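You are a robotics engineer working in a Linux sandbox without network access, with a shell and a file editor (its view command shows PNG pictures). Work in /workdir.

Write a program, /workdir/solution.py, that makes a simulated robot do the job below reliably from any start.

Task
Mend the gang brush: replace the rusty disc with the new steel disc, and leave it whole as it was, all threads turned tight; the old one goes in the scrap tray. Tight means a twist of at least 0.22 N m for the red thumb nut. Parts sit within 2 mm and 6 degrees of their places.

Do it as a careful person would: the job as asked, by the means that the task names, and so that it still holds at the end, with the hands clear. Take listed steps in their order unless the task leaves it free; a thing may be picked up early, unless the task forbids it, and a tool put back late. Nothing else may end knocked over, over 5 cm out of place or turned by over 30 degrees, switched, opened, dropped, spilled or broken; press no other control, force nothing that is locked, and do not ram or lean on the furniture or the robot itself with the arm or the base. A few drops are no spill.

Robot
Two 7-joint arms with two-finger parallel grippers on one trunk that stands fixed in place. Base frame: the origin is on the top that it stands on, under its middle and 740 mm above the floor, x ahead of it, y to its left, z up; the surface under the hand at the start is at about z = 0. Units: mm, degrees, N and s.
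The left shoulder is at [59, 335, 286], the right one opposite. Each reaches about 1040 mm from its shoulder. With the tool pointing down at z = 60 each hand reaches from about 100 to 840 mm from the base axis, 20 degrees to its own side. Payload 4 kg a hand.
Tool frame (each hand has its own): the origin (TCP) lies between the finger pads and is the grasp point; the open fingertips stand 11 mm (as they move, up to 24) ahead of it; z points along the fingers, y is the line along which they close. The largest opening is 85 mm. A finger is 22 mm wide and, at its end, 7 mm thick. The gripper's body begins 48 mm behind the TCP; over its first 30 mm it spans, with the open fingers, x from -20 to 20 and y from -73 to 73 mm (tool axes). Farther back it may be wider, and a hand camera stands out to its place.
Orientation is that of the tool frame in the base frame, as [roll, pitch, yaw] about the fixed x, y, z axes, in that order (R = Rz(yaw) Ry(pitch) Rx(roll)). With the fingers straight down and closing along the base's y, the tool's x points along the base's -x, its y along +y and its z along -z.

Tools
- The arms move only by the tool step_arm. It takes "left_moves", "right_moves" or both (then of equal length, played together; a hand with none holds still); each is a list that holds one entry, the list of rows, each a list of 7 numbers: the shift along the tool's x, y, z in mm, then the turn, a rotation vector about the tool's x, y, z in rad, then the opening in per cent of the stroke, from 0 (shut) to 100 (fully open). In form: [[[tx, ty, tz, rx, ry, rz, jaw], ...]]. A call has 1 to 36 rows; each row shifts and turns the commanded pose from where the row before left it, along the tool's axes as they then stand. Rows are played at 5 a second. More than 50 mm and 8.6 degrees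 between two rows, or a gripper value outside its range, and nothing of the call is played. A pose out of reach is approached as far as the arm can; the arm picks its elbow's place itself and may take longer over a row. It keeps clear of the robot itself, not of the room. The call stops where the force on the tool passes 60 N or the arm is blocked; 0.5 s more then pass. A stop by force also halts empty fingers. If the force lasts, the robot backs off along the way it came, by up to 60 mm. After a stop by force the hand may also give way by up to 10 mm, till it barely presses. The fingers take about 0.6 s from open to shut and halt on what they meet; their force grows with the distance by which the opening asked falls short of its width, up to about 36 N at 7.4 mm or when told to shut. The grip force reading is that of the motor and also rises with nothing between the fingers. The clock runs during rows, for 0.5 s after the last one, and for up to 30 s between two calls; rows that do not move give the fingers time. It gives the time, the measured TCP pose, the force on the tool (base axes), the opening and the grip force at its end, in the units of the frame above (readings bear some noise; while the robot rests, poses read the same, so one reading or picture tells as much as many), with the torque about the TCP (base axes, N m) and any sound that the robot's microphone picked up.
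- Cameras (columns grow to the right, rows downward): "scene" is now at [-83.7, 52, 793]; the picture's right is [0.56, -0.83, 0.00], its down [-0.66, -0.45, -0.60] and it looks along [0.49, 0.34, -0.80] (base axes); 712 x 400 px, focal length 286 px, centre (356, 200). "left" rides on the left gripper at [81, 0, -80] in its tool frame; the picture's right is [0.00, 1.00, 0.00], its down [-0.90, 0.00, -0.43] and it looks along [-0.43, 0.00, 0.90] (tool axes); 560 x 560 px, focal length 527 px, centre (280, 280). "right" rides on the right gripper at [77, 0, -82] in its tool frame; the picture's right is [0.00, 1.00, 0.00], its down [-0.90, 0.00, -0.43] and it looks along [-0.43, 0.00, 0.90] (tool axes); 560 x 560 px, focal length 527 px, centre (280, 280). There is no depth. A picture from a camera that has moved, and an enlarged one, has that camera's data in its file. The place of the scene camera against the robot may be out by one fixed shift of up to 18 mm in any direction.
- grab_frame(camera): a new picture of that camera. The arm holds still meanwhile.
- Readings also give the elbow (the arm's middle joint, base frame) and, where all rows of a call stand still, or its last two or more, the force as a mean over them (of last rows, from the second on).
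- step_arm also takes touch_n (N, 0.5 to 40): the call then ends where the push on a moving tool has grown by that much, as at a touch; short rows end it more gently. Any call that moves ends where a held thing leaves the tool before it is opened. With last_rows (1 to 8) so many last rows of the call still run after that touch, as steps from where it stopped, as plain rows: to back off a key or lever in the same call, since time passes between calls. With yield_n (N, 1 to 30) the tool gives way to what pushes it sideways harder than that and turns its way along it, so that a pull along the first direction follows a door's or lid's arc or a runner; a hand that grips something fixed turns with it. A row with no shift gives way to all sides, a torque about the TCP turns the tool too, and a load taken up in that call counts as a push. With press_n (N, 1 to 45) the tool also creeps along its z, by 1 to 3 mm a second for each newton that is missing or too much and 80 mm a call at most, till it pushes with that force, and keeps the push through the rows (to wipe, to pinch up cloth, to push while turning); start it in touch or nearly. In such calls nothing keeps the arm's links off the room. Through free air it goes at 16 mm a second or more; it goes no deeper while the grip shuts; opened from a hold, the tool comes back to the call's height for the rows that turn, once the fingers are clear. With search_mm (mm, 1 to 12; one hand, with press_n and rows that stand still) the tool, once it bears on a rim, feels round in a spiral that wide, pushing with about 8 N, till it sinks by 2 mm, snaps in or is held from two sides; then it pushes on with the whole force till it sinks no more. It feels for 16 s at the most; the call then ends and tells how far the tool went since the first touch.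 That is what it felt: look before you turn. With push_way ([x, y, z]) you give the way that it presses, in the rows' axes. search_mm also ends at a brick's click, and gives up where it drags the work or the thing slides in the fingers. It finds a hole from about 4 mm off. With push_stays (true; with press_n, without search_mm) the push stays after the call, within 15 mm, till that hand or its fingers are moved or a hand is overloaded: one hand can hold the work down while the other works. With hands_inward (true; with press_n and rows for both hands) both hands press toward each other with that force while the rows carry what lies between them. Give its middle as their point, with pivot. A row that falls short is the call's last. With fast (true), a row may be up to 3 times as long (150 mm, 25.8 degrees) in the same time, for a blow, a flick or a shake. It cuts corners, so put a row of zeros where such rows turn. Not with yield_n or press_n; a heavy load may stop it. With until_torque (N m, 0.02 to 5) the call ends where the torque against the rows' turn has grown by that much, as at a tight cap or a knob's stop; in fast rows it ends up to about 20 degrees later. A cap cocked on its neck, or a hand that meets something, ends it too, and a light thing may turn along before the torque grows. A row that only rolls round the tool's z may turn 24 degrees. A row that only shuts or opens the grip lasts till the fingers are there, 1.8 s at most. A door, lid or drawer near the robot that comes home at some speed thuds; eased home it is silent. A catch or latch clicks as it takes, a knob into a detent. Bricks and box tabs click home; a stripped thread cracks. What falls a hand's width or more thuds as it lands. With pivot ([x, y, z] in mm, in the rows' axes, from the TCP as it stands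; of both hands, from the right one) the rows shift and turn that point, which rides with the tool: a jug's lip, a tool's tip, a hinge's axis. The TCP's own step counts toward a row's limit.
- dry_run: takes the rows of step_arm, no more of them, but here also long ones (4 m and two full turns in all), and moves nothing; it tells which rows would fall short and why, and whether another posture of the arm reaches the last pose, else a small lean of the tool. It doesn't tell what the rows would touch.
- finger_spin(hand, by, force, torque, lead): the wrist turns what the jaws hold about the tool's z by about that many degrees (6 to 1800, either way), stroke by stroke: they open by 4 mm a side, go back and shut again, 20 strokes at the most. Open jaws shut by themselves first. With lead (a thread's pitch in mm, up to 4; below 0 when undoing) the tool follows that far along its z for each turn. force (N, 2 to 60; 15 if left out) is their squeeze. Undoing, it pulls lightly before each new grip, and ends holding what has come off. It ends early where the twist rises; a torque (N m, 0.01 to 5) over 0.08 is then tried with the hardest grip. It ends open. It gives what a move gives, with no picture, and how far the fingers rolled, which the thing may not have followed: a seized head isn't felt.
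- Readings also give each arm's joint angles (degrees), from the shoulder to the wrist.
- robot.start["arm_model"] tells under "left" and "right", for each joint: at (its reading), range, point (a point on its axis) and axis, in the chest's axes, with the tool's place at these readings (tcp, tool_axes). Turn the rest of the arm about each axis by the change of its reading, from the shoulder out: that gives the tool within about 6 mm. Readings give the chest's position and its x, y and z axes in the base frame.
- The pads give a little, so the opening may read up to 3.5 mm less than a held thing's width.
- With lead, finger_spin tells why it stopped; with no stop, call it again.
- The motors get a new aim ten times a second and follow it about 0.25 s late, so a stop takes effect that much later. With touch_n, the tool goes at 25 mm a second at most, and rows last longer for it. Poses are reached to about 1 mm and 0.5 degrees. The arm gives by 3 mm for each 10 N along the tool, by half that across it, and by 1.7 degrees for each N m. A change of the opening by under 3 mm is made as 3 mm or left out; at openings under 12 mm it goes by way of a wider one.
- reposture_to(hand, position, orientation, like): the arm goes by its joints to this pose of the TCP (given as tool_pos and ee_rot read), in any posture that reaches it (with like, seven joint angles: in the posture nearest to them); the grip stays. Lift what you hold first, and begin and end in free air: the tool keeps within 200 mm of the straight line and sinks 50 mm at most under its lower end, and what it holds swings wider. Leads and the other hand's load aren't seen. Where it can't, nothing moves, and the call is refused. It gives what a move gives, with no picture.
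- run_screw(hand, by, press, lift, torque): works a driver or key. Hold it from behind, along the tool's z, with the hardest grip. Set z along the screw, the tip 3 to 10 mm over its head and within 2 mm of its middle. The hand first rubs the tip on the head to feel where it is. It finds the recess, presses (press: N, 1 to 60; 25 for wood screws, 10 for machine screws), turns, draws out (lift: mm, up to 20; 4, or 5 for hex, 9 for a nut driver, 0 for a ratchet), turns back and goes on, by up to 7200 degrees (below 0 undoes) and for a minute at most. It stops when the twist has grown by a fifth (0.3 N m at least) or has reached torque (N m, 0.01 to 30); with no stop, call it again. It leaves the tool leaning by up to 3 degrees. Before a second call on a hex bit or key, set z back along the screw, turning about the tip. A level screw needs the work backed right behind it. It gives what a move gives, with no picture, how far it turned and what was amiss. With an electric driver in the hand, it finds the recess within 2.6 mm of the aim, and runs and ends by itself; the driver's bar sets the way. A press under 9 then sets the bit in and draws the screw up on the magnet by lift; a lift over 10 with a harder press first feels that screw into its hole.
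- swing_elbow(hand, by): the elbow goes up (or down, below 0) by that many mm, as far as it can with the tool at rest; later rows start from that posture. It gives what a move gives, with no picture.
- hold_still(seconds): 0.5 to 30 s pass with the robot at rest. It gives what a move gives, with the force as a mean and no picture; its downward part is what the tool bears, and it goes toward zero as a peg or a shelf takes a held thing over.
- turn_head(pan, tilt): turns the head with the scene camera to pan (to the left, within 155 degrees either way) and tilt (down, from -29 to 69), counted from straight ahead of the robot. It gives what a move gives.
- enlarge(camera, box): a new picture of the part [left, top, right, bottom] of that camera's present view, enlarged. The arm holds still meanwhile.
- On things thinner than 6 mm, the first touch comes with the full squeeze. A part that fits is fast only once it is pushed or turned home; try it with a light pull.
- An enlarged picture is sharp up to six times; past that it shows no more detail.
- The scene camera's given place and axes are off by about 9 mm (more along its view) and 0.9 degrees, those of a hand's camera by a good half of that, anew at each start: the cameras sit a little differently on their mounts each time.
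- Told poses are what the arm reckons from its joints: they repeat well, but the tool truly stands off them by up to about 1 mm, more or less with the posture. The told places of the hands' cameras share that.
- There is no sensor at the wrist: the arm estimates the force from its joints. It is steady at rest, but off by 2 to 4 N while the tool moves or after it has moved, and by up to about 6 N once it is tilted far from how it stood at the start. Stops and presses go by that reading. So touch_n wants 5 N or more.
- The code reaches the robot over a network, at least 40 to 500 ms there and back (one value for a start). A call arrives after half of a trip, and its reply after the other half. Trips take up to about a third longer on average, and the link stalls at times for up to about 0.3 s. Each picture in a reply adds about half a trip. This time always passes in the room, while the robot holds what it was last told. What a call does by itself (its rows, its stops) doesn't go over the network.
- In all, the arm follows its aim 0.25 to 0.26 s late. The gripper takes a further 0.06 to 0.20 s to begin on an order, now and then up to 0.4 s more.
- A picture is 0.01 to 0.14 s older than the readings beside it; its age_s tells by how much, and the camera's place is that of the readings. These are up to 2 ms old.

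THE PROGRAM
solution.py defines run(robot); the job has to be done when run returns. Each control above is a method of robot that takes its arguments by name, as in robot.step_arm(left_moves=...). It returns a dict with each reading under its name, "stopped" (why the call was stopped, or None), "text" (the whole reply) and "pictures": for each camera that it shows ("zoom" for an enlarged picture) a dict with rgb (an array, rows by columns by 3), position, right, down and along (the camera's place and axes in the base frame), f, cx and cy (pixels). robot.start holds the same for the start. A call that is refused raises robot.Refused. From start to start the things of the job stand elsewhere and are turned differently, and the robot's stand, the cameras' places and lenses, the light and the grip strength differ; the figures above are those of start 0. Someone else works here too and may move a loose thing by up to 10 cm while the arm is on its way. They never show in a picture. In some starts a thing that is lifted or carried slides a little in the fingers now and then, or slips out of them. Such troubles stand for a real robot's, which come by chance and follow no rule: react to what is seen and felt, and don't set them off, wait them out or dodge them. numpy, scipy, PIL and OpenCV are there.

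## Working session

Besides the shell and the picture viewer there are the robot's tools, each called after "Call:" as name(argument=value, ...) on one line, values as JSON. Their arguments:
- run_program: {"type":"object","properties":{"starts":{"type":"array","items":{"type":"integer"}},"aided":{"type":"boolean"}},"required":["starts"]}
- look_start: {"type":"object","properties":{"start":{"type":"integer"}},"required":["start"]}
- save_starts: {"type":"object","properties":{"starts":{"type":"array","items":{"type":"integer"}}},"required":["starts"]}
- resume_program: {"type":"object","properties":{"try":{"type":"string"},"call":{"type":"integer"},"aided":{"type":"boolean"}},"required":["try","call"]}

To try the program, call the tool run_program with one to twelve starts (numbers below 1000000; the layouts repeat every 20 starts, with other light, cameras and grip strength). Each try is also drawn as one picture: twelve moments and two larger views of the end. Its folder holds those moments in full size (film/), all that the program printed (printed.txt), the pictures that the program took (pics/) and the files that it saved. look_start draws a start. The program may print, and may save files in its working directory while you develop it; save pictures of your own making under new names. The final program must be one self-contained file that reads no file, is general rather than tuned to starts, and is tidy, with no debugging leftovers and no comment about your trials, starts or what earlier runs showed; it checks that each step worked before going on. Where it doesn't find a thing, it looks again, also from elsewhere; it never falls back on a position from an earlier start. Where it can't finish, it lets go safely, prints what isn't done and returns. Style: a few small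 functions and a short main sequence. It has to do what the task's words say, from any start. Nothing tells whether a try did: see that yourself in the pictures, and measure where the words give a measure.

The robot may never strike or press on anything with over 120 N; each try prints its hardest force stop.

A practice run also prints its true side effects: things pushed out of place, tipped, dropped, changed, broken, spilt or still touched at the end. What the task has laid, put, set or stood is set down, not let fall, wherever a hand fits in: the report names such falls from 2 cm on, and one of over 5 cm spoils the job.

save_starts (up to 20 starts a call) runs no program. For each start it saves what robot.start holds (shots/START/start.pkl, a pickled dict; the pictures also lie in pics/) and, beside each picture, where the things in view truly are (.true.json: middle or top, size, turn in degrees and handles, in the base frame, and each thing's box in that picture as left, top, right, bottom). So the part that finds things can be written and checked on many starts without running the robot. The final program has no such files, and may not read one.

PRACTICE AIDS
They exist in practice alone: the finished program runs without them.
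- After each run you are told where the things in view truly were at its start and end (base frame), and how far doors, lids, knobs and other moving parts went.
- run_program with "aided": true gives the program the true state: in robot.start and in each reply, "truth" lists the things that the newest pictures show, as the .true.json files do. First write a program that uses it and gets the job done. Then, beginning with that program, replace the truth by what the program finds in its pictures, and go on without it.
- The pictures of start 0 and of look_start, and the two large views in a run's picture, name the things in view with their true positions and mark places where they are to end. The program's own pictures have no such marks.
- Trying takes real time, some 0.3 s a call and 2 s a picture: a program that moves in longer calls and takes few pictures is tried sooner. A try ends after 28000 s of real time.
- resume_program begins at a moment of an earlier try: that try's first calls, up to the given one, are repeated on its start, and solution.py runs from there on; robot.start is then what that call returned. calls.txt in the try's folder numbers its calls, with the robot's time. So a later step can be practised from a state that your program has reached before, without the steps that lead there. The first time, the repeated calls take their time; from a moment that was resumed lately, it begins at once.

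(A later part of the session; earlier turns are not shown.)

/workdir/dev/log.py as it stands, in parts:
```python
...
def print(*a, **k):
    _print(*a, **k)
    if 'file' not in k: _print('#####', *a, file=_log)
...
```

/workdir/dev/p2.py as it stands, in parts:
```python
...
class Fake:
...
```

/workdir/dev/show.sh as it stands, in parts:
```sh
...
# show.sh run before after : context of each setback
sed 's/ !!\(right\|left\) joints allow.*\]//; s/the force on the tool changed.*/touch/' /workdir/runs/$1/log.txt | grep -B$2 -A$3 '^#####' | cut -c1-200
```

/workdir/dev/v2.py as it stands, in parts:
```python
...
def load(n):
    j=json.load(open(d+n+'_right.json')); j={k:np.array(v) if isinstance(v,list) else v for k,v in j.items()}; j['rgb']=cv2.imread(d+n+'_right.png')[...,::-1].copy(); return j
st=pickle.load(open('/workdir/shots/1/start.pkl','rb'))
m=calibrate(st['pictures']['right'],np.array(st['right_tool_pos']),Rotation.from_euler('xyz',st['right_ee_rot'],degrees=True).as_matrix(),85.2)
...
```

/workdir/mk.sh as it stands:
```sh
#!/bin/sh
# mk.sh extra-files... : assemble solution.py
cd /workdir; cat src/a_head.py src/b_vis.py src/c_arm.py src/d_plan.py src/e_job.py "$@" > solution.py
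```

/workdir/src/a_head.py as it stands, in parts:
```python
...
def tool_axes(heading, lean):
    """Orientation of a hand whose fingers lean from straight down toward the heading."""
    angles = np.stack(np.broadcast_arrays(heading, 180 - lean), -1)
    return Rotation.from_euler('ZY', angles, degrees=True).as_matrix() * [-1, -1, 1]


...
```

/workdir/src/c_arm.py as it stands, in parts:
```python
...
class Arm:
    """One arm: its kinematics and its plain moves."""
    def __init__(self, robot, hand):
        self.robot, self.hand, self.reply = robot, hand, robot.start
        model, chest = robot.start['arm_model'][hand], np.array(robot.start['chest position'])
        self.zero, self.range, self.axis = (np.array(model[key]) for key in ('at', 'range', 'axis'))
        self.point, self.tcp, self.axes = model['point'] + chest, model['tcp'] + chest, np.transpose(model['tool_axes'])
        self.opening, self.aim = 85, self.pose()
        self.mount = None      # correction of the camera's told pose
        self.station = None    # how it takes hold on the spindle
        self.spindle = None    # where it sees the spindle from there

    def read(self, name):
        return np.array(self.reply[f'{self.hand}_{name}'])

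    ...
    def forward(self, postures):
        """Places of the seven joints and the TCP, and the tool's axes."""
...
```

```bash
cd /workdir; f(){ sed 's/ !!\(right\|left\) joints allow.*\]//; s/the force on the tool changed.*/touch/' runs/$1/log.txt | cut -c1-190; }; f 017_start15 | sed -n 9,42p; for s in 15 0 2; do echo; f 017_start$s | grep -A1 -E "fing |pic .* spin" | grep -v -E "^--|step"; done
```

```text
9 pic scene survey ('steel di', 44, 140, 6, 0) ('brass di', 148, 247, 82, 0) ('steel di', 148, 247, 106, 0) ('red thum', 148, 247, 122, 0) ('rusty di', 148, 247, 58, 0)
10 28.2 (33) repo r survey>travel [165.9 245.4 179.6] F [ 2.8 -0.6  0.1] o 85.1 q [ 79  27   0 115  22  -2 -22]
11 31.1 (36) repo r survey>search>look_at>travel [168.9 144.  180.1] F [ 3.1 -1.2  0.7] o 85.1 q [ 70  18   2 130  65 -16 -47]
12 pic right survey>search>look_at ('scrap tr', 255, 424, 15, 0)
      find 34 red [170. 250. 132.] 170 -> [-21.1  -6.1] 0.60
13 36.1 (44) repo r survey>search>look_at>travel [147.3 237.9 179.2] F [ 4.  -1.7 -0.7] o 85.1 q [ 74  26  -3 116  82  -7 -71]
14 pic right survey>search>look_at
      find 34 red [148.9 243.9 132. ] 10 -> [-0.9  1.4] 0.87
15 pic right survey
16 39.8 (49) repo r survey>inspect_tray>look_at>travel [215.4 291.4 179.5] F [ 1.  -1.4  0.1] o 85.1 q [ 78  32   0 104  50   7 -56]
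17 pic right survey>inspect_tray>look_at
18 43.0 (53) repo r survey>search>look_at>travel [209.3 247.  200.9] F [ 4.2 -0.8 -1.2] o 85.1 q [ 62  28  -3 113  86 -21 -51]
19 45.8 (56) repo r survey>search>look_at>travel [131.4  61.6 180.3] F [ 2.4 -1.5 -1. ] o 85.1 q [ 50  23   0 122 125 -52 -48]
20 pic right survey>search>look_at
      find 55 grey [ 50. 130.  12.] 170 -> [-4.5  7. ] 0.92
21 48.8 (61) repo r survey>search>look_at>travel [ 49.9 134.4 180.3] F [ 2.6 -3.5  0. ] o 85.1 q [ 65  28  -1 112 125 -51 -56]
22 pic right survey>search>look_at
      find 55 grey [ 45.5 137.   12. ] 10 -> [-0.4  0.4] 0.93
23 53.3 (66) repo r spin>travel [311.7 366.5 256.2] F [ 1.6 -0.9  0.6] o 85.1 q [ 73  35   0  89  60  10 -96]
24 57.3 (70) repo r spin>travel [146.9 245.6 180.2] F [ 3.1 -0.3 -0.3] o 85.1 q [  81   43   -1   67    0   71 -142]
25 58.6 (71) step r spin>grip [146.9 245.3 179.7] F [ 2.7 -0.8  0. ] o 46.0
26 pic right spin
      find 34 red [148.  245.2 132. ] 8 -> [-1.5  2.4] 0.67
27 59.8 (73) step r spin [147.9 244.6 179.7] F [ 1.4  0.3 -0.4] o 46.0
28 61.9 (76) step r spin [147.8 245.  145.6] F [-0.6 -0.3  2.3] o 46.0
29 134.2 (186) fing r spin [148.3 247.6 147.6] F [-0.3 -1.3 -0.4] o 49.7 q [ 73  46 -16  69  12  67 -50] rolled -471.0 7
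30 135.6 (187) step r spin>rise [148.8 247.1 180.1] F [ 0.7 -1.3 -0.8] o 45.5
31 138.9 (190) repo r spin>travel [146.7 245.6 178.1] F [ 0.6 -1.6  0.1] o 46.0 q [ 78  43  -6  66   4  71 -94]
32 142.1 (193) repo r spin>travel [146.7 245.1 179.9] F [-0.2 -1.  -0.5] o 45.5 q [  82   43    1   67   -1   70 -141]
33 142.9 (194) step r spin>grip [146.6 245.1 179.8] F [-0.3 -1.1 -0.6] o 46.0
34 pic right spin ('red thum', 148, 247, 124, 0)
      find 34 red [147.8 245.1 138.4] 8 -> [ 0.3 -0.2] 0.70
35 144.2 (196) step r spin [148.2 245.4 179.9] F [ 0.4 -0.2  0.9] o 45.5
36 146.3 (198) step r spin [147.9 245.1 147. ] F [ 1.  -1.5  1.6] o 45.5

26 pic right spin
      find 34 red [148.  245.2 132. ] 8 -> [-1.5  2.4] 0.67
29 134.2 (186) fing r spin [148.3 247.6 147.6] F [-0.3 -1.3 -0.4] o 49.7 q [ 73  46 -16  69  12  67 -50] rolled -471.0 7
34 pic right spin ('red thum', 148, 247, 124, 0)
      find 34 red [147.8 245.1 138.4] 8 -> [ 0.3 -0.2] 0.70
37 208.1 (271) fing r spin [148.7 247.6 148.4] F [ 0.6 -0.6  0.4] o 50.4 q [ 74  45 -15  69  11  66 -54] rolled -410.0 6
42 pic right spin ('red thum', 148, 247, 126, 0)
      find 34 red [148.  245.2 139.6] 8 -> [0. 0.] 0.72
45 293.1 (366) fing r spin [148.2 247.3 151.1] F [0.6 0.2 0.7] o 50.4 q [ 74  45 -14  70  10  66 -54] rolled -470.0 7
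50 pic right spin ('red thum', 148, 247, 127, 0)
      find 34 red [148.  245.2 141. ] 8 -> [-0.2  0.3] 0.75
53 373.6 (453) fing r spin [148.  247.2 152.7] F [ 0.5 -0.8 -0.2] o 49.2 q [ 72  46 -18  68  14  68 -40] rolled -411.0 7
58 pic right spin ('red thum', 148, 247, 129, 0)
      find 34 red [147.8 245.6 141. ] 8 -> [-0.7  0.8] 0.78
61 449.1 (530) fing r spin [147.8 246.9 153.5] F [ 2.  -0.8 -0.4] o 50.8 q [ 56  59 -63  68  50  80 -76] rolled -384.0 6
67 pic right spin ('red thum', 148, 247, 131, 0)
      find 34 red [147.2 246.4 141. ] 8 -> [-0.5  1.3] 0.75
70 477.6 (555) fing r spin [147.9 247.2 155.6] F [ 1.1 -1.2 -1.7] o 34.0 q [ 75  45 -12  68   9  68 -87] rolled -120.0 2 STOP it has come off its thread and is still held

33 pic left spin
      find 34 red [253.7 353.5 132. ] 8 -> [0.9 0.2] 0.61
36 163.6 (205) fing l spin [255.3 353.3 145. ] F [-1.4  1.  -1.8] o 50.4 q [  -3    1    5  142    0   37 -152] rolled -830.0 6
41 pic left spin ('red thum', 255, 354, 125, 0)
      find 34 red [254.6 353.7 135.5] 8 -> [ 0.2 -0.2] 0.59
44 253.8 (313) fing l spin [254.1 353.6 146.7] F [ 0.8 -0.6 -1.4] o 48.8 q [  -2    0    5  142    0   37 -152] rolled -830.0 6
49 pic left spin ('red thum', 255, 354, 129, 0)
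      find 34 red [254.3 353.  137.6] 8 -> [-0.5 -0.5] 0.60
52 325.1 (393) fing l spin [255.2 353.4 156.9] F [-0.8  2.6 -1.4] o 34.1 q [  -6   -1    2  141    0   40 -152] rolled -650.0 5 STOP it has come off its thread and is still held

29 pic left spin
      find 34 red [324.5 423.1 132. ] 8 -> [1.3 1.9] 0.70
32 136.3 (173) fing l spin [325.3 423.2 145.4] F [ 0.2  0.2 -1.4] o 49.3 q [  40   58  109  132  -54   81 -175] rolled -840.0 5
39 pic left spin ('red thum', 325, 424, 125, 0)
      find 34 red [325.8 424.9 135.5] 8 -> [-0.7 -0.4] 0.66
42 217.4 (271) fing l spin [325.4 424.1 145.4] F [ 0.7 -0.6 -1.2] o 48.8 q [  39   58  109  131  -54   82 -175] rolled -750.0 5
49 pic left spin ('red thum', 325, 424, 128, 0)
      find 34 red [324.2 423.2 136. ] 8 -> [ 0.  -0.2] 0.68
52 296.4 (374) fing l spin [325.8 423.8 153.7] F [ 0.2  0.6 -2.2] o 32.8 q [  38   62  114  130  -54   88 -172] rolled -750.0 5 STOP it has come off its thread and is still held
```

```bash
cd /workdir; python - <<'E'
import pickle
st=pickle.load(open('shots/1/start.pkl','rb'))
open('dev/x1.py','w').write('''
MODEL=%r
def run(robot):
    robot.start['arm_model']=MODEL
    np.set_printoptions(precision=0,suppress=True,linewidth=200)
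    a=Arm(robot,'right'); A=a.read('joint angles').astype(float); A[2]=0
    R=tool_axes(np.array([110]),40); 
    B=np.array([69,32,0,104,-68,21,91.])
    def go(q,like=True):
        p,ax=a.forward(q)
        try:
            a.reply=robot.reposture_to(hand='right',position=p[7].tolist(),orientation=Rotation.from_matrix(ax).as_euler('xyz',degrees=True).tolist(),**({'like':q.tolist()} if like else {}))
            print('ok ',q,p[7],'->',a.read('joint angles'),a.reply['time_s'],a.reply['stopped']); return True
        except robot.Refused as e: print('REF',q,p[7],e); return False
    print(A)
    for k in range(3):
        if go(B): go(A)
    for t in (.9,.75,.5,.3):
        if go(A+t*(B-A)): go(B); go(A)
    for d in (5,10,20):
        if go(B-d*np.eye(7)[1]): go(B); go(A)
'''%st['arm_model'])
E
sh mk.sh dev/x1.py
```

```text
(no output)
```

Call:
resume_program(try="017_start1", call=230)

```text
start 1: the program ran to its end; ended at 670 s after 22 calls; force stops 0; side effects: gb disc1 is still touched; picture: runs/018_start1/film.png
truly, at the start (base frame, mm): steel disc middle [138.0, 165.0, 6.0], turned 139.0 degrees; brass disc middle [184.0, 283.0, 82.0], turned -135.0 degrees; steel disc middle [184.0, 283.0, 106.0], turned -135.0 degrees; red thumb nut middle [184.0, 283.0, 122.0], turned -135.0 degrees; rusty disc middle [184.0, 283.0, 58.0], turned -135.0 degrees; scrap top [290.0, 460.0, 4.0], turned -135.0 degrees; leaflet middle [389.0, 60.0, 133.0], turned -119.0 degrees; scrap tray middle [290.0, 460.0, 15.0], turned -135.0 degrees; brass impeller middle [559.0, 559.0, 9.0], turned -135.0 degrees; seal carton middle [474.0, 643.0, 10.0], turned -51.0 degrees
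truly, at the end (base frame, mm): steel disc middle [184.0, 283.0, 58.0], turned 109.0 degrees; black spacer middle [184.0, 283.0, 70.0], turned -134.0 degrees; brass disc middle [181.0, 286.0, 161.0], turned -132.0 degrees; black spacer middle [271.0, 231.0, 6.0], turned -172.0 degrees; steel disc middle [50.0, 211.0, 6.0], turned -104.0 degrees; red thumb nut middle [230.0, 170.0, 10.0], turned -153.0 degrees; rusty disc middle [290.0, 461.0, 10.0], turned -124.0 degrees; scrap top [290.0, 460.0, 4.0], turned -135.0 degrees; scrap tray middle [290.0, 460.0, 15.0], turned -135.0 degrees; leaflet middle [389.0, 60.0, 133.0], turned -119.0 degrees
truly, parts that move: brown mailer right inner wall turns from 90 (shut) to 0 (open) degrees: 0 at the start, 0 to 0 on the way, 0 at the end; brown mailer right wall top turns from 90 (shut) to 0 (open) degrees: 0 at the start, 0 to 0 on the way, 0 at the end; brown mailer right outer wall turns from 90 (shut) to 0 (open) degrees: -0 at the start, -0 to -0 on the way, -0 at the end
[  78.   35.    0.   98. -104.  -29.   66.]
REF [ 69.  32.   0. 104. -68.  21.  91.] [182. 279. 180.] it found no way there; nothing moved
REF [ 69.  32.   0. 104. -68.  21.  91.] [182. 279. 180.] it found no way there; nothing moved
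REF [ 69.  32.   0. 104. -68.  21.  91.] [182. 279. 180.] it found no way there; nothing moved
REF [ 70.  32.   0. 103. -72.  16.  88.] [201. 293. 185.] it found no way there; nothing moved
ok  [ 71.  33.   0. 102. -77.   8.  85.] [228. 307. 192.] -> [ 68.  33.  -4. 102. -72.   6.  81.] 649.8 None
ok  [ 69.  32.   0. 104. -68.  21.  91.] [182. 279. 180.] -> [ 71.  32.   3. 104. -71.  22.  93.] 651.3 None
REF [  78.   35.    0.   98. -104.  -29.   66.] [336. 271. 205.] it found no way there; nothing moved
ok  [ 74.  34.   0. 101. -86.  -4.  78.] [273. 315. 202.] -> [ 74.  34.   1. 101. -87.  -4.  79.] 653.6 None
ok  [ 69.  32.   0. 104. -68.  21.  91.] [182. 279. 180.] -> [ 70.  32.   1. 104. -69.  21.  92.] 655.7 None
REF [  78.   35.    0.   98. -104.  -29.   66.] [336. 271. 205.] it found no way there; nothing moved
ok  [ 75.  34.   0. 100. -93. -14.  73.] [303. 306. 206.] -> [ 77.  34.   2. 100. -94. -13.  73.] 658.5 None
ok  [ 69.  32.   0. 104. -68.  21.  91.] [182. 279. 180.] -> [ 70.  32.   2. 104. -71.  22.  94.] 661.0 None
REF [  78.   35.    0.   98. -104.  -29.   66.] [336. 271. 205.] it found no way there; nothing moved
ok  [ 69.  27.   0. 104. -68.  21.  91.] [185. 285. 234.] -> [ 69.  27.  -0. 104. -68.  21.  91.] 662.2 None
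ok  [ 69.  32.   0. 104. -68.  21.  91.] [182. 279. 180.] -> [ 71.  32.   3. 104. -70.  22.  92.] 663.3 None
REF [  78.   35.    0.   98. -104.  -29.   66.] [336. 271. 205.] it found no way there; nothing moved
ok  [ 69.  22.   0. 104. -68.  21.  91.] [186. 287. 288.] -> [ 70.  22.   1. 104. -68.  21.  91.] 664.6 None
ok  [ 69.  32.   0. 104. -68.  21.  91.] [182. 279. 180.] -> [ 71.  32.   2. 104. -70.  22.  92.] 665.9 None
REF [  78.   35.    0.   98. -104.  -29.   66.] [336. 271. 205.] it found no way there; nothing moved
ok  [ 69.  12.   0. 104. -68.  21.  91.] [182. 278. 396.] -> [ 68.  12.  -1. 104. -68.  21.  91.] 667.7 None
ok  [ 69.  32.   0. 104. -68.  21.  91.] [182. 279. 180.] -> [ 71.  32.   2. 104. -70.  22.  93.] 669.4 None
REF [  78.   35.    0.   98. -104.  -29.   66.] [336. 271. 205.] it found no way there; nothing moved
```

```bash
cd /workdir; cat > dev/r1.py <<'E'
import sys; sys.path.insert(0,'/workdir')
from solution import *
import pickle,re,glob
from p2 import Fake
from scipy.spatial.transform import Slerp
np.set_printoptions(precision=0,suppress=True,linewidth=200)
st=pickle.load(open('/workdir/shots/1/start.pkl','rb')); arms={h[0]:Arm(Fake(st),h) for h in('left','right')}
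A=[78,35,-3,98,-104,-29,66]; A0=[78,35,0,98,-104,-29,66];B=[69,32,0,104,-68,21,91]
cases=[('REF','r',A,B),('REF','r',A,[70,32,0,103,-72,16,88]),('ok','r',A,[68,33,-4,102,-72,6,81]),('REF','r',[71,32,3,104,-71,22,93],A0),('ok','r',[71,32,3,104,-71,22,93],[77,34,2,100,-94,-13,73]),
('ok','r',[70,32,2,104,-71,22,94],[69,27,0,104,-68,21,91]),('REF','l',[-10,9,3,120,70,15,-103],[-35,7,0,124,111,-40,-56]),('REF','l',[4,-2,2,112,115,-21,-61],[46,3,0,102,70,31,-105])]
for f in glob.glob('/workdir/runs/017*/log.txt'):
    prev=None
    for l in open(f):
        m=re.match(r'\d+ \S+ \S+ (\w+) (\w) .* o (\S+)( q \[(.*?)\])?',l)
        if not m: continue
        q=[int(x) for x in m[5].split()] if m[5] else None
        if m[1]=='repo' and prev and float(m[3])<58 and not 44<float(m[3])<52 and not 35<float(m[3])<37 : cases.append(('ok',m[2],prev,q))
        prev=q
for r,h,a,b in cases:
    P,R=arms[h].forward(np.linspace(a,b,41)); p=P[:,7]; g=R[:,2,:]; ang=lambda u,v:np.degrees(np.arccos(np.clip((u*v).sum(-1),-1,1)))
    d=(p[-1]-p[0])/norm(p[-1]-p[0]); off=norm(np.cross(p-p[0],d),axis=1).max()
    lean=ang(g,np.array([0,0,-1.]))
    print(r,h,np.array(b)-a,'off %.0f sink %.0f zmin %.0f'%(off,min(p[0,2],p[-1,2])-p[:,2].min(),p[:,2].min()),'tilt from start %.0f ends %.0f'%(ang(g,g[0]).max(),ang(g[-1],g[0])),'lean',lean[[0,-1]],lean.max().round(),lean.min().round())
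E
sh mk.sh; cd dev; python r1.py
```

```text
REF r [-9 -3  3  6 36 50 25] off 39 sink 0 zmin 180 tilt from start 10 ends 10 lean [46. 40.] 47.0 40.0
REF r [-8 -3  3  5 32 45 22] off 33 sink 0 zmin 191 tilt from start 9 ends 9 lean [46. 42.] 47.0 42.0
ok r [-10  -2  -1   4  32  35  15] off 25 sink 0 zmin 194 tilt from start 9 ends 9 lean [46. 44.] 47.0 44.0
REF r [  7   3  -3  -6 -33 -51 -27] off 39 sink 0 zmin 181 tilt from start 9 ends 9 lean [40. 47.] 47.0 40.0
ok r [  6   2  -1  -4 -23 -35 -20] off 18 sink 0 zmin 181 tilt from start 8 ends 8 lean [40. 47.] 47.0 40.0
ok r [-1 -5 -2  0  3 -1 -3] off 0 sink 0 zmin 182 tilt from start 4 ends 4 lean [41. 44.] 44.0 41.0
REF l [-25  -2  -3   4  41 -55  47] off 32 sink 0 zmin 288 tilt from start 27 ends 27 lean [48. 47.] 51.0 47.0
REF l [ 42   5  -2 -10 -45  52 -44] off 57 sink 0 zmin 456 tilt from start 62 ends 62 lean [63. 67.] 73.0 63.0
ok l [-10  35   3 -46   0  13   2] off 24 sink 0 zmin 236 tilt from start 2 ends 2 lean [16. 14.] 16.0 14.0
ok l [-2 14 -3  0  1  0 -1] off 4 sink 0 zmin 182 tilt from start 14 ends 14 lean [14.  0.] 14.0 0.0
ok l [52 -3 -4  4  4  2  2] off 18 sink 0 zmin 180 tilt from start 1 ends 1 lean [41. 39.] 41.0 39.0
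ok l [57 -2 -3  4 -3  3 -4] off 31 sink 0 zmin 180 tilt from start 1 ends 1 lean [39. 39.] 39.0 39.0
ok l [ 42   5  -1 -10 -45  52 -44] off 47 sink 0 zmin 281 tilt from start 42 ends 42 lean [21. 63.] 63.0 21.0
ok r [ -5  10   0 -20  26 -37  22] off 24 sink 0 zmin 463 tilt from start 30 ends 30 lean [67. 53.] 67.0 53.0
ok r [ -2  10   4 -21  27 -38  23] off 12 sink 0 zmin 412 tilt from start 29 ends 29 lean [53. 24.] 53.0 24.0
ok r [ 1 30  1  0 -1  0  0] off 15 sink 0 zmin 183 tilt from start 30 ends 30 lean [24. 40.] 40.0 24.0
ok r [ -3  27   2 -58  18 -49   4] off 18 sink 0 zmin 179 tilt from start 4 ends 0 lean [40. 40.] 44.0 40.0
ok l [-37 -25 -59  -3  25 -22  30] off 10 sink 0 zmin 175 tilt from start 14 ends 11 lean [15. 25.] 25.0 14.0
ok l [-35 -26 -57  -4  26 -23  29] off 19 sink 0 zmin 175 tilt from start 37 ends 37 lean [25. 14.] 25.0 4.0
ok l [-4 15 -4  0  0 -1  1] off 3 sink 0 zmin 177 tilt from start 14 ends 14 lean [14.  0.] 14.0 0.0
ok l [-25  -2   0   4  41 -55  47] off 20 sink 1 zmin 243 tilt from start 17 ends 17 lean [31. 48.] 48.0 31.0
ok r [ 29  -5  31  -6 -18 -26 -53] off 20 sink 0 zmin 232 tilt from start 20 ends 20 lean [48. 31.] 48.0 31.0
ok r [ 28  -6  29  -6 -19 -28 -53] off 13 sink 0 zmin 233 tilt from start 13 ends 13 lean [31. 35.] 35.0 31.0
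ok r [ 3 15  4  1 -1  2  0] off 4 sink 0 zmin 179 tilt from start 14 ends 14 lean [35. 40.] 40.0 35.0
ok r [ 3  0 -8  1  2 19 20] off 12 sink 0 zmin 460 tilt from start 12 ends 12 lean [67. 60.] 67.0 60.0
ok r [13 29 12  1  2 -1 -1] off 20 sink 0 zmin 179 tilt from start 30 ends 30 lean [60. 40.] 60.0 40.0
ok r [  0  21   0 -45  13  30  -6] off 7 sink 0 zmin 177 tilt from start 2 ends 1 lean [40. 40.] 41.0 40.0
ok r [ 17   4   8  -9  -9 -20 -27] off 5 sink 0 zmin 295 tilt from start 11 ends 11 lean [45. 53.] 53.0 45.0
ok r [-2 15 -3  0  1 -1  0] off 5 sink 0 zmin 180 tilt from start 15 ends 15 lean [53. 40.] 53.0 40.0
ok r [ -8   1   5  -2  -7 -15 -16] off 11 sink 0 zmin 455 tilt from start 15 ends 15 lean [59. 67.] 67.0 59.0
ok r [ 6 30  7  0 -2  1  2] off 21 sink 0 zmin 179 tilt from start 30 ends 30 lean [67. 40.] 67.0 40.0
```

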